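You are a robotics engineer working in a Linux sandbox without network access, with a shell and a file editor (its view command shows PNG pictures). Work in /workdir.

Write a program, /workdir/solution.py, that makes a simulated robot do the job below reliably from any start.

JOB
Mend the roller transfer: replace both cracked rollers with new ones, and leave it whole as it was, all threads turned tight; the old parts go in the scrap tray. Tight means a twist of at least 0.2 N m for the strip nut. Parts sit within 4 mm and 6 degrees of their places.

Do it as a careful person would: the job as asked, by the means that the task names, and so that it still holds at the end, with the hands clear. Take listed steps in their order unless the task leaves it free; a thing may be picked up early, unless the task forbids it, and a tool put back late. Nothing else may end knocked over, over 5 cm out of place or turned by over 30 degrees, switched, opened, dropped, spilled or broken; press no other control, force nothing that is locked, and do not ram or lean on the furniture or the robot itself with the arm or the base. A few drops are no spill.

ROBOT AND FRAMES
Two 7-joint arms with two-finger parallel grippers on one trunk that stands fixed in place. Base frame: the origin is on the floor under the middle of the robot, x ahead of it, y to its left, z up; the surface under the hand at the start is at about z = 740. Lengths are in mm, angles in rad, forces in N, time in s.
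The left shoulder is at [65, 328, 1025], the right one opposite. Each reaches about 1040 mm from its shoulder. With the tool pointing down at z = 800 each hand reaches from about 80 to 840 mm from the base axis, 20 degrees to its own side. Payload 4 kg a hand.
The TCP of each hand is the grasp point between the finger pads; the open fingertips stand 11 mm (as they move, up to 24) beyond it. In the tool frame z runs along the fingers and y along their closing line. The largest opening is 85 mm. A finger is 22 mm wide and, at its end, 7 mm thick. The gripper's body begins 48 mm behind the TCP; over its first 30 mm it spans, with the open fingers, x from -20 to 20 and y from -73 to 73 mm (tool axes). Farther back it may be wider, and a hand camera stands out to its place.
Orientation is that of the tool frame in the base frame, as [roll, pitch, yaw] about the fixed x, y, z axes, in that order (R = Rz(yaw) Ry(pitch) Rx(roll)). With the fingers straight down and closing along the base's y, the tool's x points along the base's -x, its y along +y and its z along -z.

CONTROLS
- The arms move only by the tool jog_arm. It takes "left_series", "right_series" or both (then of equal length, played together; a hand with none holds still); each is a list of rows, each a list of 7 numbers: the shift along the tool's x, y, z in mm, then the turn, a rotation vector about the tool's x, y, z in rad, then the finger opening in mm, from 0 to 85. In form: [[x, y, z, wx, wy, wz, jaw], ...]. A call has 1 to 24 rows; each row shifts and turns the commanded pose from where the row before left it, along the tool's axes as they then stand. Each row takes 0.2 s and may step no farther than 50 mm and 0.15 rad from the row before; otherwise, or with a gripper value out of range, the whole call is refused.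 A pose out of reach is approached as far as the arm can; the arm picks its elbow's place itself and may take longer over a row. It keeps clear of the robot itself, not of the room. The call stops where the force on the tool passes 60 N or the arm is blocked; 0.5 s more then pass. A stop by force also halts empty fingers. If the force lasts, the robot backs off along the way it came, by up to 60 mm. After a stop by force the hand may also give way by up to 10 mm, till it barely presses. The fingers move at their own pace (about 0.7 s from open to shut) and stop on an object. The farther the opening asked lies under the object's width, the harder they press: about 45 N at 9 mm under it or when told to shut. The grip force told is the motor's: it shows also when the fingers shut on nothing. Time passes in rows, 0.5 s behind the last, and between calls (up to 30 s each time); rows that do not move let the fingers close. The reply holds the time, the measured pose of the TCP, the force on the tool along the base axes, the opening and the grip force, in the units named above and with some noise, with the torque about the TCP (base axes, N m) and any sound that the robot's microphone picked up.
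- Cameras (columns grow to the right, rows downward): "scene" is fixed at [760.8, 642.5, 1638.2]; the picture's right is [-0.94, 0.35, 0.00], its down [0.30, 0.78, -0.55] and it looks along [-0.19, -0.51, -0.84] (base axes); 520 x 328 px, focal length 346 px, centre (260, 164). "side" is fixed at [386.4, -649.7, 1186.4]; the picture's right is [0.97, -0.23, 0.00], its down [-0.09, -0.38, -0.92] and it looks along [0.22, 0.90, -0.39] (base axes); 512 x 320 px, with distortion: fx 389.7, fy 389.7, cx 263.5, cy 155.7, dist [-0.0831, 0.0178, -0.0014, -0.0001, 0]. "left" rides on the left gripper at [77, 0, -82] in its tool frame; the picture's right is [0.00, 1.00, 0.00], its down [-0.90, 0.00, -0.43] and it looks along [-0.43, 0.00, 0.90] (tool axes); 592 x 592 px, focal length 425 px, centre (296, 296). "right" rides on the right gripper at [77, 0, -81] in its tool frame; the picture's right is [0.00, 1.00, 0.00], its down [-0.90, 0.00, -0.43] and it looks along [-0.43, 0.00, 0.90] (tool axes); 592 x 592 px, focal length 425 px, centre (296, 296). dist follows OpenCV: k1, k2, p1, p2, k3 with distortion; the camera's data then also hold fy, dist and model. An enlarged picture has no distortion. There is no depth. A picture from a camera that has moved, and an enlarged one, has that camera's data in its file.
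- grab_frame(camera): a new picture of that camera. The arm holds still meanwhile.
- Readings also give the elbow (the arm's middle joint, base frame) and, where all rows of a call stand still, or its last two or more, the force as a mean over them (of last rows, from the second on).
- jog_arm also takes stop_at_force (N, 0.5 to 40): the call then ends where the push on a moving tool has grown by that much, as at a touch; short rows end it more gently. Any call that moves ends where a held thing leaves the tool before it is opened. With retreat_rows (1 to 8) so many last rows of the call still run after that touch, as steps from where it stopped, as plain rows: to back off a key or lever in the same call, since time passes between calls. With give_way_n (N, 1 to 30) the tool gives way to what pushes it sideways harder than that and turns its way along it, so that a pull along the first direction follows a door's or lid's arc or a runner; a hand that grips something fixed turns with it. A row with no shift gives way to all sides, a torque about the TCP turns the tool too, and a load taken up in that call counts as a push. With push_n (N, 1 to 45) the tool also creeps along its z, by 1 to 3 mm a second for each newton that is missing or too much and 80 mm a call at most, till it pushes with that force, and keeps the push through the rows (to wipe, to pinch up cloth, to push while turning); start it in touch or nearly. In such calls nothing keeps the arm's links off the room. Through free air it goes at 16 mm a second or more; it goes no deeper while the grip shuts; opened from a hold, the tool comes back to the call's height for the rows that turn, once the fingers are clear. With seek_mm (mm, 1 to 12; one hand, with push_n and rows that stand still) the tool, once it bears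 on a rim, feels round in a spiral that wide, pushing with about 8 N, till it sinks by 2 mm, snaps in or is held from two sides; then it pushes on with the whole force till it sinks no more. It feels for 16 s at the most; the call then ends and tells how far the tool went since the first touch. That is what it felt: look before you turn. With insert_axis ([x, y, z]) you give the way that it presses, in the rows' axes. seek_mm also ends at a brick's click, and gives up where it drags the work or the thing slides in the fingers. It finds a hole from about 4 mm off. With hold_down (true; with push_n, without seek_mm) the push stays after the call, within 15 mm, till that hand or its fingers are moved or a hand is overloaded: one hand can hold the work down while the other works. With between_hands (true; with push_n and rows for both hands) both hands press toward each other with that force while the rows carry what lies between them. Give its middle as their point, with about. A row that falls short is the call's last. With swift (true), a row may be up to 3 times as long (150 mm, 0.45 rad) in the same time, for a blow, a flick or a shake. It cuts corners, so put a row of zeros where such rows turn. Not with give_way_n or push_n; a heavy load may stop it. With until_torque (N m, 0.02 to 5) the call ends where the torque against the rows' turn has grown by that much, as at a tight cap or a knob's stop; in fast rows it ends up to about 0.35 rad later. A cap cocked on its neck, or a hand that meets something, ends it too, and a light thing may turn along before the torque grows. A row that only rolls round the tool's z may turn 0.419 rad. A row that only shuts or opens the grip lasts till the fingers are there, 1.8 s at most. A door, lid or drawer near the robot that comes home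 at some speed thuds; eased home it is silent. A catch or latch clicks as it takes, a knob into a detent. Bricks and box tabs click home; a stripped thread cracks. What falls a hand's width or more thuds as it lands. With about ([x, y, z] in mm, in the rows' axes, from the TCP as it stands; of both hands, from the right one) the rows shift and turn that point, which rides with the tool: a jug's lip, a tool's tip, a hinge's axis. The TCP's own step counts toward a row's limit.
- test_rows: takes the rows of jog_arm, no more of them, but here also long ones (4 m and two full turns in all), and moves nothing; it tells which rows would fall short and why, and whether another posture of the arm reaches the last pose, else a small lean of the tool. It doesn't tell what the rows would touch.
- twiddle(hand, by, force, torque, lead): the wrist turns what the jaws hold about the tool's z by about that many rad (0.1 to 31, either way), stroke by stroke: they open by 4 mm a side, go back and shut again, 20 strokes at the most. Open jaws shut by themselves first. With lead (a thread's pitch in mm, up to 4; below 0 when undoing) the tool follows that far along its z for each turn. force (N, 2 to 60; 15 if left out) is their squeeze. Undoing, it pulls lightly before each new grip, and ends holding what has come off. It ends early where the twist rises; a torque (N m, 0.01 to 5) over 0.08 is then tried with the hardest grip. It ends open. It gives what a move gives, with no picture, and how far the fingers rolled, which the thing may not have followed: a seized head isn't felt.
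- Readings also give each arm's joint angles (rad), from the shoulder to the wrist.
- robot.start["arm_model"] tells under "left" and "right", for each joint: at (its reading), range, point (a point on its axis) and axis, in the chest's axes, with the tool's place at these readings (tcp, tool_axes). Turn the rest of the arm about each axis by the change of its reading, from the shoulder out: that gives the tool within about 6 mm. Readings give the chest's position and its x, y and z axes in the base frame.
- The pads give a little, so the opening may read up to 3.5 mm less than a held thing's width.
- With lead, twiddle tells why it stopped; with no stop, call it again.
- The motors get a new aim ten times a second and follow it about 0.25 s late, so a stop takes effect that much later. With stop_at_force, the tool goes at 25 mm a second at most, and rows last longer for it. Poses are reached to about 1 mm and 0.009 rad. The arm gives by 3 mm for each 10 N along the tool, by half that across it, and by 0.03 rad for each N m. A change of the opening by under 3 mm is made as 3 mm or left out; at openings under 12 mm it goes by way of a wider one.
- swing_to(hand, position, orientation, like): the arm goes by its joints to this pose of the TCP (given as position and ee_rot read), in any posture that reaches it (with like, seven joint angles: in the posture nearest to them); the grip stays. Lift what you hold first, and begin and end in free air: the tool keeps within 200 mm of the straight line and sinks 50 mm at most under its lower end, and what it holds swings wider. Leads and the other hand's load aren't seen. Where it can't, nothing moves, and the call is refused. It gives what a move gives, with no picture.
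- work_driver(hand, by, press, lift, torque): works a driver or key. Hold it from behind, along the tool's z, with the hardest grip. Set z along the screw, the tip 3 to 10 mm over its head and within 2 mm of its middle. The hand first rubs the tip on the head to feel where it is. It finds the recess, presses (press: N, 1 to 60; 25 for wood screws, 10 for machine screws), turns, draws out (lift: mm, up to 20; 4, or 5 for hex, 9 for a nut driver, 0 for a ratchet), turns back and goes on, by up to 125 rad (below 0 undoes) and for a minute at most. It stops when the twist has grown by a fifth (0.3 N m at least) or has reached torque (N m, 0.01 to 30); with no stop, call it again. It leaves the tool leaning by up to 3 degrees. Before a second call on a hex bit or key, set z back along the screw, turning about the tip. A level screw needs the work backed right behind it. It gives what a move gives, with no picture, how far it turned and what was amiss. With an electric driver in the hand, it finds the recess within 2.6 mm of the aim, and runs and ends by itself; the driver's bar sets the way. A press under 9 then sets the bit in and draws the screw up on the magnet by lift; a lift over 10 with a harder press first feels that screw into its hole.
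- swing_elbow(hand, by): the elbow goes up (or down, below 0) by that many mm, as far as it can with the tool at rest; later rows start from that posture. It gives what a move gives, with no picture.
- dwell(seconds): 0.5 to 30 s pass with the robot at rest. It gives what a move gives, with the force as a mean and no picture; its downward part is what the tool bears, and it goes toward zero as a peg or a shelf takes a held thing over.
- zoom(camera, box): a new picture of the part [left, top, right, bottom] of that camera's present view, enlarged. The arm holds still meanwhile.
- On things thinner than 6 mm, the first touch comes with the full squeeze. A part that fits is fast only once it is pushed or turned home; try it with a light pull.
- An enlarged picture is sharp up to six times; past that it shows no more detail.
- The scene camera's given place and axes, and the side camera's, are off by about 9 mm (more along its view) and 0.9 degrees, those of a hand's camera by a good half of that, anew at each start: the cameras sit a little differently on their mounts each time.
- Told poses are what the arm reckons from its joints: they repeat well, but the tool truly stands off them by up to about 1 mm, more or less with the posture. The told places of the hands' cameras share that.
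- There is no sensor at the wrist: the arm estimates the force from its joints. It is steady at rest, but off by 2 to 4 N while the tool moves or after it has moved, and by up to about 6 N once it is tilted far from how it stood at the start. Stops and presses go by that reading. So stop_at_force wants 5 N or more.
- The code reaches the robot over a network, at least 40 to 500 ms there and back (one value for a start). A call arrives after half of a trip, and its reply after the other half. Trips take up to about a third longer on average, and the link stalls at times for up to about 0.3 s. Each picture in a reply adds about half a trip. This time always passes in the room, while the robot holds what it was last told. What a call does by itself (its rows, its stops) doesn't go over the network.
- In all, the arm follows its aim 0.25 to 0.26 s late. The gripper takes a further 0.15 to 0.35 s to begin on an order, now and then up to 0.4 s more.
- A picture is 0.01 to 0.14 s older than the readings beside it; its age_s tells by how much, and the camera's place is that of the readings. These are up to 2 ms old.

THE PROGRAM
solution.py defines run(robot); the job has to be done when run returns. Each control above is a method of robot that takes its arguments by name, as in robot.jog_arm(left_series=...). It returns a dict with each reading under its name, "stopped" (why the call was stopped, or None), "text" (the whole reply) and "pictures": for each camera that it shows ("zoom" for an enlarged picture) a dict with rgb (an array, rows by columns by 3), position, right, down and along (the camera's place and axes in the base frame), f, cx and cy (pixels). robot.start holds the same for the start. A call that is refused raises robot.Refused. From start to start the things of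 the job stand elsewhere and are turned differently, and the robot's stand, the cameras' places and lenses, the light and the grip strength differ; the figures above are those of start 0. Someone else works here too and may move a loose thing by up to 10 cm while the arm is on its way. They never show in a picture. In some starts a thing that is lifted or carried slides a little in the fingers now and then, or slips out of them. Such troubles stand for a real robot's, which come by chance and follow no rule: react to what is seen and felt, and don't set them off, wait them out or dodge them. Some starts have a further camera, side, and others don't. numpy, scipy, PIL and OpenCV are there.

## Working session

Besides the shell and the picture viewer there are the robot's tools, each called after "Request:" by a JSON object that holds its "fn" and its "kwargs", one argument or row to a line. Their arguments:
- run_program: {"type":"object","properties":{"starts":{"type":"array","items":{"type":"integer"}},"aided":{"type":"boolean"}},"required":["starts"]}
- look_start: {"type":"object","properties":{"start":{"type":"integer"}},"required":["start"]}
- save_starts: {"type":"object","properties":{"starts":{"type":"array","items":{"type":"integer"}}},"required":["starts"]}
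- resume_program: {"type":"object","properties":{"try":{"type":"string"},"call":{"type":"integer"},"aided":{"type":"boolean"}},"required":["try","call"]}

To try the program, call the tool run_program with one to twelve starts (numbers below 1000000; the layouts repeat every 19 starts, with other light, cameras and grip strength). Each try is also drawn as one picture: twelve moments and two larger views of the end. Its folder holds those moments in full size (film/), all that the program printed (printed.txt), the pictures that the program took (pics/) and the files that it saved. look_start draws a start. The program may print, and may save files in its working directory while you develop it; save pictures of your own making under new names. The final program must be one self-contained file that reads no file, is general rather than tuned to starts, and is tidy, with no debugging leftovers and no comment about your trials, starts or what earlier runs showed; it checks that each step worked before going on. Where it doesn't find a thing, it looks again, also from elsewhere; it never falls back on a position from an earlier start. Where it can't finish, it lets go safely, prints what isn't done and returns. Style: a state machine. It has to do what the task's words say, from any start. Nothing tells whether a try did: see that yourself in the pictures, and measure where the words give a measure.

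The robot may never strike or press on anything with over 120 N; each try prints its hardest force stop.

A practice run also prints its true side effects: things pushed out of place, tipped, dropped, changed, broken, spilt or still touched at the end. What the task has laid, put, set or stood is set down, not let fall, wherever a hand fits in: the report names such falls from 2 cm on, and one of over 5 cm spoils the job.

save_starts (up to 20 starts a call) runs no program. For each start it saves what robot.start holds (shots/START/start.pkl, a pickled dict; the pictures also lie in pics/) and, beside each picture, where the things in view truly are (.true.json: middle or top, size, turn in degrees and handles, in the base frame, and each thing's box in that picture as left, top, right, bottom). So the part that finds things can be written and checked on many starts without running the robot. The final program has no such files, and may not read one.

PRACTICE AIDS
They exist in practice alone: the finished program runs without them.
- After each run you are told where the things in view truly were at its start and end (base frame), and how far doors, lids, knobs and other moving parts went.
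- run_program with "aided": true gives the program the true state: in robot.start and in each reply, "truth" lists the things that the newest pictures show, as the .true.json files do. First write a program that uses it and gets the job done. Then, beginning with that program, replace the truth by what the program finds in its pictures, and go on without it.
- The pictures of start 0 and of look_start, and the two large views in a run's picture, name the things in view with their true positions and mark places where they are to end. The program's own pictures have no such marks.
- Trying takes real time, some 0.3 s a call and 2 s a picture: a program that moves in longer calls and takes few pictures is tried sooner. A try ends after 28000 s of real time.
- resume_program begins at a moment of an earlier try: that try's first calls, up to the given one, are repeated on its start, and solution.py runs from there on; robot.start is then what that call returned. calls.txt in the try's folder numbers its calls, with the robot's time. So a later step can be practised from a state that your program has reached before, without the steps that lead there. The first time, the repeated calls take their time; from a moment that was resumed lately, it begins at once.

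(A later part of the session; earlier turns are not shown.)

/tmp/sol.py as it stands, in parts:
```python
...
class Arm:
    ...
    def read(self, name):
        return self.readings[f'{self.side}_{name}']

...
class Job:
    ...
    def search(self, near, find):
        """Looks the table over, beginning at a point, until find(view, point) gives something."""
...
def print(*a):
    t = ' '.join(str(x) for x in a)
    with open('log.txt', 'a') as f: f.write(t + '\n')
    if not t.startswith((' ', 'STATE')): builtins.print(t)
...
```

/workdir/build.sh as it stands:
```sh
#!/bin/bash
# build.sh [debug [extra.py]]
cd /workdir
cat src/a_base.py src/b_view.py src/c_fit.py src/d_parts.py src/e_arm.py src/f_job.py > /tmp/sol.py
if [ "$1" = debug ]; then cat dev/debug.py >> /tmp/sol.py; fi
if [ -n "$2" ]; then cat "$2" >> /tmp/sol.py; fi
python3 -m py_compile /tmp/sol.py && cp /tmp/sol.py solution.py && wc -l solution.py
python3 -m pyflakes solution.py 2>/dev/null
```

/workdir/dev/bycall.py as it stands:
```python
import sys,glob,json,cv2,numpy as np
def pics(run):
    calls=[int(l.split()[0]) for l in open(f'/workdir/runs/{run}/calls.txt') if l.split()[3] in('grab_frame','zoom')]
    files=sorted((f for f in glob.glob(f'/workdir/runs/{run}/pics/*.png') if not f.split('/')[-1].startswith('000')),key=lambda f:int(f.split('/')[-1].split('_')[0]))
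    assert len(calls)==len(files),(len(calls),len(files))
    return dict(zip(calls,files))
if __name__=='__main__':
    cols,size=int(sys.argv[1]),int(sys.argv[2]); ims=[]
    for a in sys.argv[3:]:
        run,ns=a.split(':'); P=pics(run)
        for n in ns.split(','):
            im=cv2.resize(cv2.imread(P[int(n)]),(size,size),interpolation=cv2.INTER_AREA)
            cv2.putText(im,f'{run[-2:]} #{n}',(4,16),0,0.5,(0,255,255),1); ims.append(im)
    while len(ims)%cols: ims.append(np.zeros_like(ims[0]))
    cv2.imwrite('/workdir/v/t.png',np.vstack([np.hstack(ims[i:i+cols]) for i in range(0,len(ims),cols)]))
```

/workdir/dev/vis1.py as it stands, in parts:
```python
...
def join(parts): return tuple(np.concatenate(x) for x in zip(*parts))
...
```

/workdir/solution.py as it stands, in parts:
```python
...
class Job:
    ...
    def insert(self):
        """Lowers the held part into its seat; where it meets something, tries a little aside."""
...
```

Request:
{"fn": "run_program", "kwargs": {
  "starts": [98,2,6],
  "aided": true
}}

```text
start 98: the program ran to its end; ended at 1173 s after 545 calls; force stops 0; side effects: none; picture: runs/031_start98/film.png
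truly, at the start (base frame, mm): white roller middle [670.0, 110.0, 777.0], turned -90.0 degrees; white roller middle [700.0, -264.0, 765.0], turned -90.0 degrees; white roller middle [670.0, 22.0, 777.0], turned -90.0 degrees; white roller middle [670.0, -22.0, 777.0], turned -90.0 degrees; white roller middle [700.0, -316.0, 765.0], turned -90.0 degrees; white roller middle [670.0, -110.0, 777.0], turned -90.0 degrees; guide strip middle [601.0, 0.0, 792.0], turned -90.0 degrees; guide strip middle [739.0, 0.0, 792.0], turned -90.0 degrees; strip nut middle [601.0, 0.0, 805.0], turned -90.0 degrees; strip nut middle [739.0, 0.0, 805.0], turned -90.0 degrees; cracked roller middle [670.0, 66.0, 777.0], turned -90.0 degrees; cracked roller middle [670.0, -66.0, 777.0], turned -90.0 degrees; scrap tray top [640.0, 337.0, 744.0], turned -101.0 degrees; scrap tray middle [640.0, 337.0, 760.0], turned -101.0 degrees
truly, at the end (base frame, mm): white roller middle [670.0, 110.0, 777.0], turned -90.0 degrees; white roller middle [669.0, -66.0, 777.0], turned -90.0 degrees; white roller middle [670.0, 22.0, 777.0], turned -90.0 degrees; white roller middle [670.0, -22.0, 777.0], turned -90.0 degrees; white roller middle [670.0, 66.0, 777.0], turned -90.0 degrees; white roller middle [670.0, -110.0, 777.0], turned -90.0 degrees; guide strip middle [601.0, 0.0, 792.0], turned -90.0 degrees; guide strip middle [740.0, -1.0, 792.0], turned -90.0 degrees; strip nut middle [601.0, 0.0, 805.0], turned -29.0 degrees; strip nut middle [739.0, 0.0, 805.0], turned -123.0 degrees; cracked roller middle [636.0, 315.0, 757.0], turned -101.0 degrees; cracked roller middle [646.0, 359.0, 757.0], turned -101.0 degrees; scrap tray top [641.0, 337.0, 744.0], turned -101.0 degrees; scrap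 tray middle [641.0, 337.0, 760.0], turned -101.0 degrees
off-centre strip (x +69, y +0) 60
check_grip: the strip (x +69, y +0) does not seem to be gripped in its middle
off-centre strip (x -69, y +0) -90
check_grip: the strip (x -69, y +0) does not seem to be gripped in its middle
The transfer is mended.

start 2: the program ran to its end; ended at 1053 s after 455 calls; force stops 0; side effects: none; picture: runs/031_start2/film.png
truly, at the start (base frame, mm): white roller middle [570.0, 160.0, 777.0], turned -90.0 degrees; white roller middle [600.0, -213.0, 765.0], turned -90.0 degrees; white roller middle [570.0, 72.0, 777.0], turned -90.0 degrees; white roller middle [570.0, 28.0, 777.0], turned -90.0 degrees; white roller middle [600.0, -266.0, 765.0], turned -90.0 degrees; white roller middle [570.0, -60.0, 777.0], turned -90.0 degrees; guide strip middle [501.0, 50.0, 792.0], turned -90.0 degrees; guide strip middle [639.0, 50.0, 792.0], turned -90.0 degrees; strip nut middle [501.0, 50.0, 805.0], turned -90.0 degrees; strip nut middle [639.0, 50.0, 805.0], turned -90.0 degrees; cracked roller middle [570.0, 116.0, 777.0], turned -90.0 degrees; cracked roller middle [570.0, -16.0, 777.0], turned -90.0 degrees; scrap tray top [511.0, 361.0, 744.0], turned -60.0 degrees; scrap tray middle [511.0, 361.0, 760.0], turned -60.0 degrees
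truly, at the end (base frame, mm): white roller middle [570.0, 160.0, 777.0], turned -90.0 degrees; white roller middle [570.0, -15.0, 777.0], turned -90.0 degrees; white roller middle [570.0, 72.0, 777.0], turned -90.0 degrees; white roller middle [570.0, 28.0, 777.0], turned -90.0 degrees; white roller middle [568.0, 116.0, 777.0], turned -90.0 degrees; white roller middle [570.0, -60.0, 777.0], turned -90.0 degrees; guide strip middle [501.0, 50.0, 792.0], turned -90.0 degrees; guide strip middle [640.0, 50.0, 792.0], turned -90.0 degrees; strip nut middle [501.0, 50.0, 805.0], turned 134.0 degrees; strip nut middle [639.0, 50.0, 805.0], turned 51.0 degrees; cracked roller middle [524.0, 339.0, 757.0], turned -60.0 degrees; cracked roller middle [499.0, 380.0, 757.0], turned -60.0 degrees; scrap tray top [511.0, 361.0, 744.0], turned -60.0 degrees; scrap tray middle [511.0, 361.0, 760.0], turned -60.0 degrees
off-centre strip (x +69, y +0) 60
check_grip: the strip (x +69, y +0) does not seem to be gripped in its middle
off-centre strip (x -69, y +0) -90
check_grip: the strip (x -69, y +0) does not seem to be gripped in its middle
The transfer is mended.

start 6: the program ran to its end; ended at 981 s after 451 calls; force stops 0; side effects: none; picture: runs/031_start6/film.png
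truly, at the start (base frame, mm): white roller middle [570.0, 60.0, 777.0], turned -90.0 degrees; white roller middle [600.0, -313.0, 765.0], turned -90.0 degrees; white roller middle [570.0, -28.0, 777.0], turned -90.0 degrees; white roller middle [570.0, -72.0, 777.0], turned -90.0 degrees; white roller middle [600.0, -366.0, 765.0], turned -90.0 degrees; white roller middle [570.0, -160.0, 777.0], turned -90.0 degrees; guide strip middle [501.0, -50.0, 792.0], turned -90.0 degrees; guide strip middle [639.0, -50.0, 792.0], turned -90.0 degrees; strip nut middle [501.0, -50.0, 805.0], turned -90.0 degrees; strip nut middle [639.0, -50.0, 805.0], turned -90.0 degrees; cracked roller middle [570.0, 16.0, 777.0], turned -90.0 degrees; cracked roller middle [570.0, -116.0, 777.0], turned -90.0 degrees; scrap tray top [498.0, 286.0, 744.0], turned -122.0 degrees; scrap tray middle [498.0, 286.0, 760.0], turned -122.0 degrees
truly, at the end (base frame, mm): white roller middle [570.0, 60.0, 777.0], turned -90.0 degrees; white roller middle [570.0, -116.0, 777.0], turned -90.0 degrees; white roller middle [570.0, -28.0, 777.0], turned -90.0 degrees; white roller middle [570.0, -71.0, 777.0], turned -90.0 degrees; white roller middle [569.0, 16.0, 777.0], turned -90.0 degrees; white roller middle [570.0, -160.0, 777.0], turned -90.0 degrees; guide strip middle [502.0, -49.0, 792.0], turned -90.0 degrees; guide strip middle [639.0, -50.0, 792.0], turned -90.0 degrees; strip nut middle [501.0, -50.0, 805.0], turned -28.0 degrees; strip nut middle [639.0, -50.0, 805.0], turned -122.0 degrees; cracked roller middle [484.0, 265.0, 757.0], turned -122.0 degrees; cracked roller middle [511.0, 306.0, 757.0], turned -122.0 degrees; scrap tray top [498.0, 286.0, 744.0], turned -122.0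 degrees; scrap tray middle [498.0, 286.0, 760.0], turned -122.0 degrees
off-centre strip (x +69, y +0) 60
check_grip: the strip (x +69, y +0) does not seem to be gripped in its middle
off-centre strip (x -69, y +0) -90
check_grip: the strip (x -69, y +0) does not seem to be gripped in its middle
The transfer is mended.
```

```bash
cd /workdir; for s in 98 2 6; do echo "== $s"; grep -v '^      ' runs/031_start$s/log.txt | grep -v '^    v' | sed -n '/off-centre/,$p' | grep -E 'HOLD strip|LOWERED strip|TIGHT' | cut -c5-110; done; ./build.sh; awk 'length>110' solution.py | wc -l; cp solution.py /tmp/final_032.py; rm -rf src_032; cp -r src src_032; md5sum solution.py; diff /tmp/final_029.py solution.py
```

```text
== 98
HOLD strip (x +69, y +0) False [-0.43  0.   25.76] pitch -0.06 yaw 0.00 err [-0.47 59.99  0.6 ] yaw -90.0 
LOWERED strip (x +69, y +0) 0.1
HOLD strip (x +69, y +0) True [ 0.84  0.05 25.41] pitch 0.05 yaw -0.13 err [-0.25  0.41 -0.72] yaw -90.0 t
HOLD strip (x +69, y +0) True [ 0.95  0.07 25.1 ] pitch -0.12 yaw -0.08 err [ 0.07 -0.42 -0.39] yaw -90.0 
LOWERED strip (x +69, y +0) 0.6
HOLD strip (x -69, y +0) False [ 0.31 -0.   22.21] pitch 0.29 yaw -0.00 err [ -0.63 -89.63  -0.2 ] yaw -90
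LOWERED strip (x -69, y +0) -0.1
HOLD strip (x -69, y +0) True [ 0.1   0.08 24.04] pitch 0.16 yaw -0.09 err [ 0.18 -0.42  0.26] yaw -90.0 t
HOLD strip (x -69, y +0) True [ 0.18  0.09 23.91] pitch 0.19 yaw -0.05 err [-0.41  0.31 -0.6 ] yaw -90.0 t
LOWERED strip (x -69, y +0) 0.3
TIGHT True 0.67 24.8
TIGHT False -0.05 23.9
TIGHT True 0.54 24.8
== 2
HOLD strip (x +69, y +0) False [ 0.08  0.   22.94] pitch -0.11 yaw 0.00 err [ -0.09 -59.52   0.59] yaw -90
LOWERED strip (x +69, y +0) -0.3
HOLD strip (x +69, y +0) True [ 1.17 -0.19 23.84] pitch 0.31 yaw -0.07 err [-0.13 -0.26  0.37] yaw -90.0 t
HOLD strip (x +69, y +0) True [ 1.26 -0.2  23.69] pitch 0.27 yaw -0.07 err [-0.02 -0.31  0.04] yaw -90.0 t
LOWERED strip (x +69, y +0) 0.3
HOLD strip (x -69, y +0) False [ 0.17  0.   22.65] pitch -0.17 yaw 0.00 err [ 0.82 90.9   0.69] yaw -91.0 
LOWERED strip (x -69, y +0) -0.0
HOLD strip (x -69, y +0) True [ 0.99 -0.19 23.38] pitch 0.19 yaw -0.10 err [0.8  0.26 0.55] yaw -91.0 tilt
HOLD strip (x -69, y +0) True [ 1.04 -0.18 23.33] pitch -0.00 yaw -0.08 err [ 0.53 -0.18  0.18] yaw -90.0 
LOWERED strip (x -69, y +0) 2.4
TIGHT True 0.36 24.8
TIGHT True 0.38 24.8
== 6
HOLD strip (x +69, y +0) False [ 0.01  0.   23.19] pitch 0.11 yaw -0.00 err [-0.54 59.9  -0.34] yaw -89.0 
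LOWERED strip (x +69, y +0) -0.3
HOLD strip (x +69, y +0) True [ 0.74  0.   23.36] pitch 0.17 yaw 0.06 err [ 0.01 -0.59  0.6 ] yaw -89.0 ti
HOLD strip (x +69, y +0) True [ 0.93 -0.01 23.14] pitch 0.06 yaw 0.04 err [ 0.88 -0.78  0.63] yaw -90.0 ti
LOWERED strip (x +69, y +0) 0.2
HOLD strip (x -69, y +0) False [-0.29  0.   24.15] pitch -0.29 yaw 0.00 err [ -0.16 -92.25  -0.19] yaw -90
LOWERED strip (x -69, y +0) 0.1
HOLD strip (x -69, y +0) True [ 2.16  0.   23.43] pitch 0.14 yaw 0.10 err [ 0.07 -0.77  0.53] yaw -90.0 ti
HOLD strip (x -69, y +0) True [ 2.18 -0.03 23.49] pitch 0.13 yaw 0.06 err [0.37 0.07 0.34] yaw -90.0 tilt 
LOWERED strip (x -69, y +0) -0.0
TIGHT True 0.29 24.9
TIGHT True 0.34 24.9
1785 solution.py
0
585fc3acd085e7d448ba00762b50fe6c  solution.py
1255c1255
<                 return self.scrap if kind is CRACKED else self.insert
---
>                 return {CRACKED: self.scrap, STRIP: self.check_grip}.get(kind, self.insert)
1256a1257,1265
> 
>     def check_grip(self):
>         """Sets a strip straight back down, twice at most, if its hole does not show between the fingers."""
>         arm, part = self.arm, self.part
>         if arm.measure_hold() or self.failures[self.check_grip, part] >= 2:
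>             return self.insert
>         self.lower(arm, part.pose)
>         self.release(arm)
>         raise Trouble(f'the {part} does not seem to be gripped in its middle')
```

```bash
cd /workdir; python3 - <<'E'
import re,numpy as np
for run in ('031_start6','031_start2','031_start98'):
    L=open(f'runs/{run}/log.txt').read().split('\n')
    for i,l in enumerate(L):
        if 'TIGHT True' in l:
            def mz(x):
                m=re.search(r'M\[(.*?)\] w([\d.]+)',x); return float(m.group(1).split(',')[2]),float(m.group(2))
            pre=[]; j=i-1
            while ' n1 ' in L[j]: pre.append(mz(L[j])); j-=1
            pre=pre[::-1]
            post=[mz(x)[0] for x in L[i+1:i+6] if ' M[' in x]
            print(run,'twist',[p[0] for p in pre[-9:]],'width',[p[1] for p in pre[-5:]],'| free, before: %.2f'%np.mean([p[0] for p in pre[:-9]] or [np.nan]),'after',post)
E
```

```text
031_start6 twist [-0.26, -0.02, 0.21, 0.31, 0.33, 0.33, 0.4, 0.37, 0.29] width [24.4, 24.4, 24.4, 24.4, 24.9] | free, before: -0.09 after [-0.13, -0.11, -0.06]
031_start6 twist [-0.19, 0.03, 0.16, 0.24, 0.37, 0.33, 0.56, 0.42, 0.34] width [24.4, 24.4, 24.4, 24.4, 24.9] | free, before: -0.09 after [-0.19, -0.18, -0.12]
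031_start2 twist [0.09, 0.15, 0.18, 0.08, 0.34, 0.29, 0.58, 0.47, 0.36] width [23.9, 24.4, 24.4, 24.4, 24.8] | free, before: -0.13 after [-0.19, -0.21, -0.15]
031_start2 twist [-0.22, 0.01, 0.26, 0.31, 0.29, 0.29, 0.45, 0.35, 0.38] width [23.9, 24.4, 24.4, 24.4, 24.8] | free, before: 0.03 after [-0.09, -0.19, -0.25]
031_start98 twist [0.32, 0.34, 0.2, 0.28, 0.3, 0.5, 0.49, 0.54, 0.67] width [23.9, 23.9, 24.4, 24.4, 24.8] | free, before: -0.03 after [0.13, 0.07, -0.1]
031_start98 twist [0.19, 0.32, 0.43, 0.34, 0.53, 0.39, 0.4, 0.59, 0.54] width [24.4, 24.4, 24.4, 24.4, 24.8] | free, before: 0.13 after [0.0, -0.1, -0.15, -0.16]
```

Request:
{"fn": "run_program", "kwargs": {
  "starts": [100,101,102,103,104,105,106,107,108,109,110,111]
}}

```text
start 100: the program ran to its end; ended at 1084 s after 445 calls; force stops 0; side effects: none; picture: runs/032_start100/film.png
truly, at the start (base frame, mm): white roller middle [620.0, 110.0, 777.0], turned -90.0 degrees; white roller middle [650.0, -264.0, 765.0], turned -90.0 degrees; white roller middle [620.0, 22.0, 777.0], turned -90.0 degrees; white roller middle [620.0, -22.0, 777.0], turned -90.0 degrees; white roller middle [650.0, -316.0, 765.0], turned -90.0 degrees; white roller middle [620.0, -110.0, 777.0], turned -90.0 degrees; guide strip middle [551.0, 0.0, 792.0], turned -90.0 degrees; guide strip middle [689.0, 0.0, 792.0], turned -90.0 degrees; strip nut middle [551.0, 0.0, 805.0], turned -90.0 degrees; strip nut middle [689.0, 0.0, 805.0], turned -90.0 degrees; cracked roller middle [620.0, 66.0, 777.0], turned -90.0 degrees; cracked roller middle [620.0, -66.0, 777.0], turned -90.0 degrees; scrap tray top [535.0, 281.0, 744.0], turned -55.0 degrees; scrap tray middle [535.0, 281.0, 760.0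], turned -55.0 degrees
truly, at the end (base frame, mm): white roller middle [620.0, 110.0, 777.0], turned -90.0 degrees; white roller middle [620.0, -66.0, 777.0], turned -90.0 degrees; white roller middle [620.0, 22.0, 777.0], turned -90.0 degrees; white roller middle [620.0, -22.0, 777.0], turned -90.0 degrees; white roller middle [618.0, 66.0, 777.0], turned -90.0 degrees; white roller middle [620.0, -110.0, 777.0], turned -90.0 degrees; guide strip middle [551.0, -1.0, 792.0], turned -90.0 degrees; guide strip middle [688.0, 0.0, 792.0], turned -90.0 degrees; strip nut middle [551.0, 0.0, 805.0], turned 131.0 degrees; strip nut middle [689.0, 0.0, 805.0], turned 159.0 degrees; cracked roller middle [550.0, 261.0, 757.0], turned -55.0 degrees; cracked roller middle [520.0, 303.0, 757.0], turned -55.0 degrees; scrap tray top [535.0, 281.0, 744.0], turned -55.0 degrees; scrap tray middle [535.0, 281.0, 760.0], turned -55.0 degrees
The transfer is mended.

start 101: the program ran to its end; ended at 973 s after 439 calls; force stops 0; side effects: none; picture: runs/032_start101/film.png
truly, at the start (base frame, mm): white roller middle [570.0, 60.0, 777.0], turned -90.0 degrees; white roller middle [600.0, -313.0, 765.0], turned -90.0 degrees; white roller middle [570.0, -28.0, 777.0], turned -90.0 degrees; white roller middle [570.0, -72.0, 777.0], turned -90.0 degrees; white roller middle [600.0, -366.0, 765.0], turned -90.0 degrees; white roller middle [570.0, -160.0, 777.0], turned -90.0 degrees; guide strip middle [501.0, -50.0, 792.0], turned -90.0 degrees; guide strip middle [639.0, -50.0, 792.0], turned -90.0 degrees; strip nut middle [501.0, -50.0, 805.0], turned -90.0 degrees; strip nut middle [639.0, -50.0, 805.0], turned -90.0 degrees; cracked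 roller middle [570.0, 16.0, 777.0], turned -90.0 degrees; cracked roller middle [570.0, -116.0, 777.0], turned -90.0 degrees; scrap tray top [498.0, 286.0, 744.0], turned -122.0 degrees; scrap tray middle [498.0, 286.0, 760.0], turned -122.0 degrees
truly, at the end (base frame, mm): white roller middle [570.0, 60.0, 777.0], turned -90.0 degrees; white roller middle [571.0, -116.0, 777.0], turned -90.0 degrees; white roller middle [570.0, -28.0, 777.0], turned -90.0 degrees; white roller middle [570.0, -71.0, 777.0], turned -90.0 degrees; white roller middle [570.0, 16.0, 777.0], turned -90.0 degrees; white roller middle [570.0, -160.0, 777.0], turned -90.0 degrees; guide strip middle [501.0, -49.0, 792.0], turned -90.0 degrees; guide strip middle [639.0, -50.0, 792.0], turned -90.0 degrees; strip nut middle [501.0, -50.0, 805.0], turned -29.0 degrees; strip nut middle [639.0, -50.0, 805.0], turned -125.0 degrees; cracked roller middle [487.0, 267.0, 757.0], turned -122.0 degrees; cracked roller middle [511.0, 303.0, 757.0], turned -122.0 degrees; scrap tray top [498.0, 286.0, 744.0], turned -122.0 degrees; scrap tray middle [498.0, 286.0, 760.0], turned -122.0 degrees
The transfer is mended.

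start 102: the program ran to its end; ended at 1001 s after 468 calls; force stops 0; side effects: none; picture: runs/032_start102/film.png
truly, at the start (base frame, mm): white roller middle [620.0, 210.0, 777.0], turned -90.0 degrees; white roller middle [650.0, -164.0, 765.0], turned -90.0 degrees; white roller middle [620.0, 122.0, 777.0], turned -90.0 degrees; white roller middle [620.0, 78.0, 777.0], turned -90.0 degrees; white roller middle [650.0, -216.0, 765.0], turned -90.0 degrees; white roller middle [620.0, -10.0, 777.0], turned -90.0 degrees; guide strip middle [551.0, 100.0, 792.0], turned -90.0 degrees; guide strip middle [689.0, 100.0, 792.0], turned -90.0 degrees; strip nut middle [551.0, 100.0, 805.0], turned -90.0 degrees; strip nut middle [689.0, 100.0, 805.0], turned -90.0 degrees; cracked roller middle [620.0, 166.0, 777.0], turned -90.0 degrees; cracked roller middle [620.0, 34.0, 777.0], turned -90.0 degrees; scrap tray top [689.0, 402.0, 744.0], turned -85.0 degrees; scrap tray middle [689.0, 402.0, 760.0], turned -85.0 degrees; leaflet middle [852.0, 5.0, 873.0], turned -91.0 degrees
truly, at the end (base frame, mm): white roller middle [620.0, 210.0, 777.0], turned -90.0 degrees; white roller middle [620.0, 34.0, 777.0], turned -90.0 degrees; white roller middle [620.0, 122.0, 777.0], turned -90.0 degrees; white roller middle [620.0, 78.0, 777.0], turned -90.0 degrees; white roller middle [620.0, 166.0, 777.0], turned -90.0 degrees; white roller middle [620.0, -10.0, 777.0], turned -90.0 degrees; guide strip middle [551.0, 101.0, 792.0], turned -90.0 degrees; guide strip middle [689.0, 100.0, 792.0], turned -90.0 degrees; strip nut middle [551.0, 100.0, 805.0], turned 139.0 degrees; strip nut middle [689.0, 100.0, 805.0], turned -126.0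 degrees; cracked roller middle [691.0, 377.0, 757.0], turned -85.0 degrees; cracked roller middle [688.0, 428.0, 757.0], turned -86.0 degrees; scrap tray top [689.0, 402.0, 744.0], turned -85.0 degrees; scrap tray middle [689.0, 402.0, 760.0], turned -85.0 degrees
fetch: the fingers did not get hold of the nut
insert: the nut (x -69, y +0) has slipped out of the fingers
The transfer is mended.

start 103: the program ran to its end; ended at 990 s after 419 calls; force stops 0; side effects: none; picture: runs/032_start103/film.png
truly, at the start (base frame, mm): white roller middle [570.0, 160.0, 777.0], turned -90.0 degrees; white roller middle [600.0, -214.0, 765.0], turned -90.0 degrees; white roller middle [570.0, 72.0, 777.0], turned -90.0 degrees; white roller middle [570.0, 28.0, 777.0], turned -90.0 degrees; white roller middle [600.0, -266.0, 765.0], turned -90.0 degrees; white roller middle [570.0, -60.0, 777.0], turned -90.0 degrees; guide strip middle [501.0, 50.0, 792.0], turned -90.0 degrees; guide strip middle [639.0, 50.0, 792.0], turned -90.0 degrees; strip nut middle [501.0, 50.0, 805.0], turned -90.0 degrees; strip nut middle [639.0, 50.0, 805.0], turned -90.0 degrees; cracked roller middle [570.0, 116.0, 777.0], turned -90.0 degrees; cracked roller middle [570.0, -16.0, 777.0], turned -90.0 degrees; scrap tray top [478.0, 300.0, 744.0], turned -79.0 degrees; scrap tray middle [478.0, 300.0, 760.0], turned -79.0 degrees
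truly, at the end (base frame, mm): white roller middle [570.0, 160.0, 777.0], turned -90.0 degrees; white roller middle [570.0, -16.0, 777.0], turned -90.0 degrees; white roller middle [570.0, 72.0, 777.0], turned -90.0 degrees; white roller middle [570.0, 28.0, 777.0], turned -90.0 degrees; white roller middle [570.0, 116.0, 777.0], turned -90.0 degrees; white roller middle [570.0, -60.0, 777.0], turned -90.0 degrees; guide strip middle [501.0, 49.0, 792.0], turned -90.0 degrees; guide strip middle [639.0, 50.0, 792.0], turned -90.0 degrees; strip nut middle [501.0, 50.0, 805.0], turned 134.0 degrees; strip nut middle [639.0, 50.0, 805.0], turned 48.0 degrees; cracked roller middle [483.0, 275.0, 757.0], turned -78.0 degrees; cracked roller middle [474.0, 325.0, 757.0], turned -79.0 degrees; scrap tray top [478.0, 300.0, 744.0], turned -79.0 degrees; scrap tray middle [478.0, 300.0, 760.0], turned -79.0 degrees
The transfer is mended.

start 104: the program ran to its end; ended at 1016 s after 421 calls; force stops 0; side effects: none; picture: runs/032_start104/film.png
truly, at the start (base frame, mm): white roller middle [570.0, 260.0, 777.0], turned -90.0 degrees; white roller middle [600.0, -113.0, 765.0], turned -90.0 degrees; white roller middle [570.0, 172.0, 777.0], turned -90.0 degrees; white roller middle [570.0, 128.0, 777.0], turned -90.0 degrees; white roller middle [600.0, -166.0, 765.0], turned -90.0 degrees; white roller middle [570.0, 40.0, 777.0], turned -90.0 degrees; guide strip middle [501.0, 150.0, 792.0], turned -90.0 degrees; guide strip middle [639.0, 150.0, 792.0], turned -90.0 degrees; strip nut middle [501.0, 150.0, 805.0], turned -90.0 degrees; strip nut middle [639.0, 150.0, 805.0], turned -90.0 degrees; cracked roller middle [570.0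, 216.0, 777.0], turned -90.0 degrees; cracked roller middle [570.0, 84.0, 777.0], turned -90.0 degrees; scrap tray top [570.0, 470.0, 744.0], turned -71.0 degrees; scrap tray middle [570.0, 470.0, 760.0], turned -71.0 degrees
truly, at the end (base frame, mm): white roller middle [570.0, 260.0, 777.0], turned -90.0 degrees; white roller middle [569.0, 85.0, 777.0], turned -90.0 degrees; white roller middle [570.0, 172.0, 777.0], turned -90.0 degrees; white roller middle [570.0, 129.0, 777.0], turned -90.0 degrees; white roller middle [570.0, 217.0, 777.0], turned -90.0 degrees; white roller middle [570.0, 40.0, 777.0], turned -90.0 degrees; guide strip middle [502.0, 150.0, 792.0], turned -90.0 degrees; guide strip middle [639.0, 150.0, 792.0], turned -90.0 degrees; strip nut middle [501.0, 150.0, 805.0], turned -130.0 degrees; strip nut middle [639.0, 150.0, 805.0], turned -125.0 degrees; cracked roller middle [579.0, 446.0, 757.0], turned -71.0 degrees; cracked roller middle [562.0, 493.0, 757.0], turned -71.0 degrees; scrap tray top [570.0, 470.0, 744.0], turned -71.0 degrees; scrap tray middle [570.0, 470.0, 760.0], turned -71.0 degrees
The transfer is mended.

start 105: the program ran to its end; ended at 995 s after 447 calls; force stops 0; side effects: none; picture: runs/032_start105/film.png
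truly, at the start (base frame, mm): white roller middle [570.0, 110.0, 777.0], turned -90.0 degrees; white roller middle [600.0, -263.0, 765.0], turned -90.0 degrees; white roller middle [570.0, 22.0, 777.0], turned -90.0 degrees; white roller middle [570.0, -22.0, 777.0], turned -90.0 degrees; white roller middle [600.0, -316.0, 765.0], turned -90.0 degrees; white roller middle [570.0, -110.0, 777.0], turned -90.0 degrees; guide strip middle [501.0, 0.0, 792.0], turned -90.0 degrees; guide strip middle [639.0, 0.0, 792.0], turned -90.0 degrees; strip nut middle [501.0, 0.0, 805.0], turned -90.0 degrees; strip nut middle [639.0, 0.0, 805.0], turned -90.0 degrees; cracked roller middle [570.0, 66.0, 777.0], turned -90.0 degrees; cracked roller middle [570.0, -66.0, 777.0], turned -90.0 degrees; scrap tray top [621.0, 310.0, 744.0], turned -61.0 degrees; scrap tray middle [621.0, 310.0, 760.0], turned -61.0 degrees; leaflet middle [900.0, -98.0, 873.0], turned -94.0 degrees
truly, at the end (base frame, mm): white roller middle [570.0, 110.0, 777.0], turned -90.0 degrees; white roller middle [570.0, -66.0, 777.0], turned -90.0 degrees; white roller middle [570.0, 22.0, 777.0], turned -90.0 degrees; white roller middle [570.0, -22.0, 777.0], turned -90.0 degrees; white roller middle [569.0, 66.0, 777.0], turned -90.0 degrees; white roller middle [570.0, -110.0, 777.0], turned -90.0 degrees; guide strip middle [501.0, 1.0, 792.0], turned -90.0 degrees; guide strip middle [639.0, 0.0, 792.0], turned -90.0 degrees; strip nut middle [501.0, 0.0, 805.0], turned 37.0 degrees; strip nut middle [639.0, 0.0, 805.0], turned -32.0 degrees; cracked roller middle [632.0, 290.0, 757.0], turned -61.0 degrees; cracked roller middle [608.0, 331.0, 757.0], turned -61.0 degrees; scrap tray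 top [621.0, 310.0, 744.0], turned -61.0 degrees; scrap tray middle [621.0, 310.0, 760.0], turned -61.0 degrees
fetch: the fingers met something on their way to the strip
The transfer is mended.

start 106: the program ran to its end; ended at 1068 s after 447 calls; force stops 0; side effects: none; picture: runs/032_start106/film.png
truly, at the start (base frame, mm): white roller middle [670.0, 210.0, 777.0], turned -90.0 degrees; white roller middle [700.0, -164.0, 765.0], turned -90.0 degrees; white roller middle [670.0, 122.0, 777.0], turned -90.0 degrees; white roller middle [670.0, 78.0, 777.0], turned -90.0 degrees; white roller middle [700.0, -216.0, 765.0], turned -90.0 degrees; white roller middle [670.0, -10.0, 777.0], turned -90.0 degrees; guide strip middle [601.0, 100.0, 792.0], turned -90.0 degrees; guide strip middle [739.0, 100.0, 792.0], turned -90.0 degrees; strip nut middle [601.0, 100.0, 805.0], turned -90.0 degrees; strip nut middle [739.0, 100.0, 805.0], turned -90.0 degrees; cracked roller middle [670.0, 166.0, 777.0], turned -90.0 degrees; cracked roller middle [670.0, 34.0, 777.0], turned -90.0 degrees; scrap tray top [652.0, 409.0, 744.0], turned -94.0 degrees; scrap tray middle [652.0, 409.0, 760.0], turned -94.0 degrees
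truly, at the end (base frame, mm): white roller middle [670.0, 210.0, 777.0], turned -90.0 degrees; white roller middle [672.0, 34.0, 777.0], turned -90.0 degrees; white roller middle [670.0, 122.0, 777.0], turned -90.0 degrees; white roller middle [670.0, 78.0, 777.0], turned -90.0 degrees; white roller middle [671.0, 166.0, 777.0], turned -90.0 degrees; white roller middle [670.0, -10.0, 777.0], turned -90.0 degrees; guide strip middle [601.0, 100.0, 792.0], turned -90.0 degrees; guide strip middle [740.0, 100.0, 792.0], turned -90.0 degrees; strip nut middle [601.0, 100.0, 805.0], turned 141.0 degrees; strip nut middle [739.0, 100.0, 805.0], turned -12.0 degrees; cracked roller middle [650.0, 385.0, 757.0], turned -94.0 degrees; cracked roller middle [655.0, 434.0, 757.0], turned -94.0 degrees; scrap tray top [652.0, 409.0, 744.0], turned -94.0 degrees; scrap tray middle [652.0, 409.0, 760.0], turned -94.0 degrees
park: the nut (x -69, y +0) has slipped out of the fingers
The transfer is mended.

start 107: the program ran to its end; ended at 980 s after 444 calls; force stops 0; side effects: none; picture: runs/032_start107/film.png
truly, at the start (base frame, mm): white roller middle [620.0, 60.0, 777.0], turned -90.0 degrees; white roller middle [650.0, -313.0, 765.0], turned -90.0 degrees; white roller middle [620.0, -28.0, 777.0], turned -90.0 degrees; white roller middle [620.0, -72.0, 777.0], turned -90.0 degrees; white roller middle [650.0, -366.0, 765.0], turned -90.0 degrees; white roller middle [620.0, -160.0, 777.0], turned -90.0 degrees; guide strip middle [551.0, -50.0, 792.0], turned -90.0 degrees; guide strip middle [689.0, -50.0, 792.0], turned -90.0 degrees; strip nut middle [551.0, -50.0, 805.0], turned -90.0 degrees; strip nut middle [689.0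, -50.0, 805.0], turned -90.0 degrees; cracked roller middle [620.0, 16.0, 777.0], turned -90.0 degrees; cracked roller middle [620.0, -116.0, 777.0], turned -90.0 degrees; scrap tray top [557.0, 268.0, 744.0], turned -121.0 degrees; scrap tray middle [557.0, 268.0, 760.0], turned -121.0 degrees
truly, at the end (base frame, mm): white roller middle [620.0, 60.0, 777.0], turned -90.0 degrees; white roller middle [618.0, -115.0, 777.0], turned -90.0 degrees; white roller middle [620.0, -28.0, 777.0], turned -90.0 degrees; white roller middle [620.0, -71.0, 777.0], turned -90.0 degrees; white roller middle [619.0, 16.0, 777.0], turned -90.0 degrees; white roller middle [620.0, -160.0, 777.0], turned -90.0 degrees; guide strip middle [551.0, -49.0, 792.0], turned -90.0 degrees; guide strip middle [689.0, -49.0, 792.0], turned -90.0 degrees; strip nut middle [551.0, -50.0, 805.0], turned -29.0 degrees; strip nut middle [689.0, -50.0, 805.0], turned -124.0 degrees; cracked roller middle [544.0, 247.0, 757.0], turned -121.0 degrees; cracked roller middle [570.0, 288.0, 757.0], turned -121.0 degrees; scrap tray top [557.0, 268.0, 744.0], turned -121.0 degrees; scrap tray middle [557.0, 268.0, 760.0], turned -121.0 degrees
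The transfer is mended.

start 108: the program ran to its end; ended at 956 s after 443 calls; force stops 0; side effects: none; picture: runs/032_start108/film.png
truly, at the start (base frame, mm): white roller middle [570.0, 160.0, 777.0], turned -90.0 degrees; white roller middle [600.0, -213.0, 765.0], turned -90.0 degrees; white roller middle [570.0, 72.0, 777.0], turned -90.0 degrees; white roller middle [570.0, 28.0, 777.0], turned -90.0 degrees; white roller middle [600.0, -266.0, 765.0], turned -90.0 degrees; white roller middle [570.0, -60.0, 777.0], turned -90.0 degrees; guide strip middle [501.0, 50.0, 792.0], turned -90.0 degrees; guide strip middle [639.0, 50.0, 792.0], turned -90.0 degrees; strip nut middle [501.0, 50.0, 805.0], turned -90.0 degrees; strip nut middle [639.0, 50.0, 805.0], turned -90.0 degrees; cracked roller middle [570.0, 116.0, 777.0], turned -90.0 degrees; cracked roller middle [570.0, -16.0, 777.0], turned -90.0 degrees; scrap tray top [641.0, 362.0, 744.0], turned -71.0 degrees; scrap tray middle [641.0, 362.0, 760.0], turned -71.0 degrees
truly, at the end (base frame, mm): white roller middle [570.0, 160.0, 777.0], turned -90.0 degrees; white roller middle [570.0, -16.0, 777.0], turned -90.0 degrees; white roller middle [570.0, 72.0, 777.0], turned -90.0 degrees; white roller middle [570.0, 28.0, 777.0], turned -90.0 degrees; white roller middle [569.0, 117.0, 777.0], turned -90.0 degrees; white roller middle [570.0, -60.0, 777.0], turned -90.0 degrees; guide strip middle [501.0, 51.0, 792.0], turned -90.0 degrees; guide strip middle [639.0, 50.0, 792.0], turned -90.0 degrees; strip nut middle [501.0, 50.0, 805.0], turned 132.0 degrees; strip nut middle [639.0, 50.0, 805.0], turned 48.0 degrees; cracked roller middle [650.0, 339.0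, 757.0], turned -71.0 degrees; cracked roller middle [631.0, 386.0, 757.0], turned -71.0 degrees; scrap tray top [641.0, 362.0, 744.0], turned -71.0 degrees; scrap tray middle [641.0, 362.0, 760.0], turned -71.0 degrees
The transfer is mended.

start 109: the program ran to its end; ended at 1075 s after 413 calls; force stops 0; side effects: none; picture: runs/032_start109/film.png
truly, at the start (base frame, mm): white roller middle [570.0, 60.0, 777.0], turned -90.0 degrees; white roller middle [600.0, -313.0, 765.0], turned -90.0 degrees; white roller middle [570.0, -28.0, 777.0], turned -90.0 degrees; white roller middle [570.0, -72.0, 777.0], turned -90.0 degrees; white roller middle [600.0, -366.0, 765.0], turned -90.0 degrees; white roller middle [570.0, -160.0, 777.0], turned -90.0 degrees; guide strip middle [501.0, -50.0, 792.0], turned -90.0 degrees; guide strip middle [639.0, -50.0, 792.0], turned -90.0 degrees; strip nut middle [501.0, -50.0, 805.0], turned -90.0 degrees; strip nut middle [639.0, -50.0, 805.0], turned -90.0 degrees; cracked roller middle [570.0, 16.0, 777.0], turned -90.0 degrees; cracked roller middle [570.0, -116.0, 777.0], turned -90.0 degrees; scrap tray top [609.0, 240.0, 744.0], turned -79.0 degrees; scrap tray middle [609.0, 240.0, 760.0], turned -79.0 degrees
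truly, at the end (base frame, mm): white roller middle [570.0, 60.0, 777.0], turned -90.0 degrees; white roller middle [570.0, -116.0, 777.0], turned -90.0 degrees; white roller middle [570.0, -28.0, 777.0], turned -90.0 degrees; white roller middle [570.0, -71.0, 777.0], turned -90.0 degrees; white roller middle [569.0, 16.0, 777.0], turned -90.0 degrees; white roller middle [570.0, -160.0, 777.0], turned -90.0 degrees; guide strip middle [502.0, -49.0, 792.0], turned -90.0 degrees; guide strip middle [639.0, -49.0, 792.0], turned -90.0 degrees; strip nut middle [501.0, -50.0, 805.0], turned -29.0 degrees; strip nut middle [639.0, -50.0, 805.0], turned -125.0 degrees; cracked roller middle [614.0, 218.0, 757.0], turned -79.0 degrees; cracked roller middle [605.0, 264.0, 757.0], turned -79.0 degrees; scrap tray top [609.0, 240.0, 744.0], turned -79.0 degrees; scrap tray middle [609.0, 240.0, 760.0], turned -79.0 degrees
The transfer is mended.

start 110: the program ran to its end; ended at 1055 s after 451 calls; force stops 0; side effects: none; picture: runs/032_start110/film.png
truly, at the start (base frame, mm): white roller middle [570.0, 160.0, 777.0], turned -90.0 degrees; white roller middle [600.0, -214.0, 765.0], turned -90.0 degrees; white roller middle [570.0, 72.0, 777.0], turned -90.0 degrees; white roller middle [570.0, 28.0, 777.0], turned -90.0 degrees; white roller middle [600.0, -266.0, 765.0], turned -90.0 degrees; white roller middle [570.0, -60.0, 777.0], turned -90.0 degrees; guide strip middle [501.0, 50.0, 792.0], turned -90.0 degrees; guide strip middle [639.0, 50.0, 792.0], turned -90.0 degrees; strip nut middle [501.0, 50.0, 805.0], turned -90.0 degrees; strip nut middle [639.0, 50.0, 805.0], turned -90.0 degrees; cracked roller middle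 [570.0, 116.0, 777.0], turned -90.0 degrees; cracked roller middle [570.0, -16.0, 777.0], turned -90.0 degrees; scrap tray top [639.0, 395.0, 744.0], turned -56.0 degrees; scrap tray middle [639.0, 395.0, 760.0], turned -56.0 degrees
truly, at the end (base frame, mm): white roller middle [570.0, 160.0, 777.0], turned -90.0 degrees; white roller middle [570.0, -16.0, 777.0], turned -90.0 degrees; white roller middle [570.0, 72.0, 777.0], turned -90.0 degrees; white roller middle [570.0, 28.0, 777.0], turned -90.0 degrees; white roller middle [569.0, 116.0, 777.0], turned -90.0 degrees; white roller middle [570.0, -60.0, 777.0], turned -90.0 degrees; guide strip middle [501.0, 50.0, 792.0], turned -90.0 degrees; guide strip middle [639.0, 49.0, 792.0], turned -90.0 degrees; strip nut middle [501.0, 50.0, 805.0], turned 177.0 degrees; strip nut middle [639.0, 50.0, 805.0], turned 46.0 degrees; cracked roller middle [655.0, 374.0, 757.0], turned -56.0 degrees; cracked roller middle [626.0, 417.0, 757.0], turned -56.0 degrees; scrap tray middle [639.0, 395.0, 760.0], turned -56.0 degrees
park: the nut (x -69, y +0) has slipped out of the fingers
insert: the nut (x -69, y +0) has slipped out of the fingers
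The transfer is mended.

start 111: the program ran to its end; ended at 1075 s after 498 calls; force stops 0; side effects: none; picture: runs/032_start111/film.png
truly, at the start (base frame, mm): white roller middle [670.0, 160.0, 777.0], turned -90.0 degrees; white roller middle [700.0, -214.0, 765.0], turned -90.0 degrees; white roller middle [670.0, 72.0, 777.0], turned -90.0 degrees; white roller middle [670.0, 28.0, 777.0], turned -90.0 degrees; white roller middle [700.0, -266.0, 765.0], turned -90.0 degrees; white roller middle [670.0, -60.0, 777.0], turned -90.0 degrees; guide strip middle [601.0, 50.0, 792.0], turned -90.0 degrees; guide strip middle [739.0, 50.0, 792.0], turned -90.0 degrees; strip nut middle [601.0, 50.0, 805.0], turned -90.0 degrees; strip nut middle [739.0, 50.0, 805.0], turned -90.0 degrees; cracked roller middle [670.0, 116.0, 777.0], turned -90.0 degrees; cracked roller middle [670.0, -16.0, 777.0], turned -90.0 degrees; scrap tray top [752.0, 354.0, 744.0], turned -82.0 degrees; scrap tray middle [752.0, 354.0, 760.0], turned -82.0 degrees
truly, at the end (base frame, mm): white roller middle [670.0, 160.0, 777.0], turned -90.0 degrees; white roller middle [670.0, -16.0, 777.0], turned -90.0 degrees; white roller middle [670.0, 72.0, 777.0], turned -90.0 degrees; white roller middle [670.0, 28.0, 777.0], turned -90.0 degrees; white roller middle [670.0, 116.0, 777.0], turned -90.0 degrees; white roller middle [670.0, -60.0, 777.0], turned -90.0 degrees; guide strip middle [600.0, 50.0, 792.0], turned -90.0 degrees; guide strip middle [739.0, 50.0, 792.0], turned -90.0 degrees; strip nut middle [601.0, 50.0, 805.0], turned 138.0 degrees; strip nut middle [739.0, 50.0, 805.0], turned -127.0 degrees; cracked roller middle [757.0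, 328.0, 757.0], turned -81.0 degrees; cracked roller middle [750.0, 376.0, 757.0], turned -82.0 degrees; scrap tray top [752.0, 354.0, 744.0], turned -82.0 degrees
The transfer is mended.
```

```bash
cd /workdir; md5sum solution.py /tmp/final_032.py runs/032_start111/solution.py; python3 - <<'E'
import sys; sys.path.insert(0,'dev')
from bycall import pics
for s in (102,105):
    calls=[l.split() for l in open(f'runs/032_start{s}/calls.txt')]
    print(s,' '.join(f"{c[0]}:{c[1].split('.')[0]}{c[3][0]}" for c in calls if len(c)>3 and c[3] in('grab_frame','zoom') and float(c[1])>520))
print(' '.join(f'032_start{s}:{max(pics(f"032_start{s}"))}' for s in range(100,112)),file=open('/tmp/last.txt','w'))
E
python3 dev/bycall.py 6 230 $(cat /tmp/last.txt)
```

```text
585fc3acd085e7d448ba00762b50fe6c  solution.py
585fc3acd085e7d448ba00762b50fe6c  /tmp/final_032.py
585fc3acd085e7d448ba00762b50fe6c  runs/032_start111/solution.py
102 231:531g 233:533g 237:541g 240:544g 245:554g 246:554z 248:557g 249:558z 259:570g 261:571g 263:573g 265:575g 270:583g 271:584z 273:586g 274:586z 281:596g 283:597g 285:600g 286:601z 294:617g 296:618g 297:618z 299:619g 300:619z 306:633g 307:633z 359:784g 360:784z 362:787g 363:787z 372:801g 373:801z 375:802g 376:802z 382:816g 383:816z 463:989g 464:989z 467:997g
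105 224:520g 226:522g 228:525g 234:537g 244:549g 246:551g 248:554g 250:556g 255:565g 256:565z 258:568g 259:569z 269:581g 271:583g 275:592g 277:593g 284:608g 286:611g 288:612g 290:614g 292:616g 297:625g 298:625z 300:628g 301:629z 311:640g 313:642g 317:649g 318:649z 325:665g 326:665z 378:819g 379:820z 383:828g 384:829z 390:841g 391:841z 443:988g 444:988z 446:989g
```

View /workdir/v/t.png

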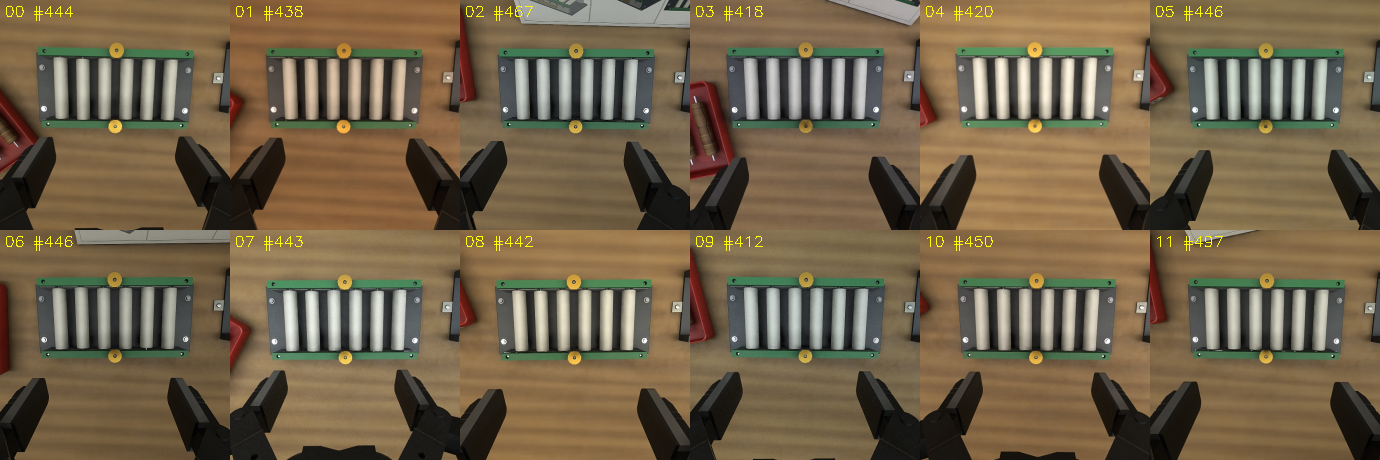

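```bash
cd /workdir; python3 dev/bycall.py 5 240 032_start102:285,294,296 032_start105:275,284
```

```text
(no output)
```

View /workdir/v/t.png

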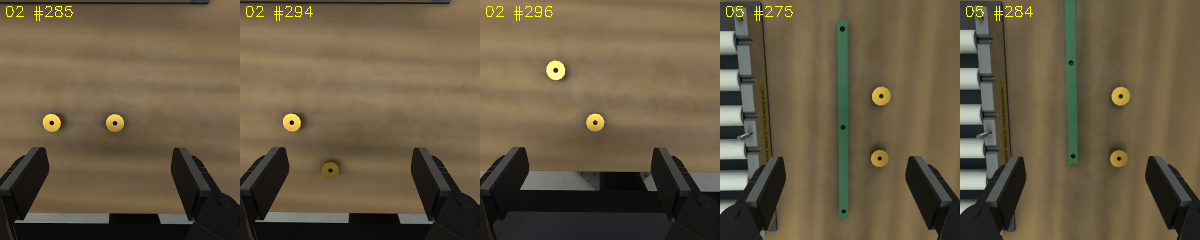

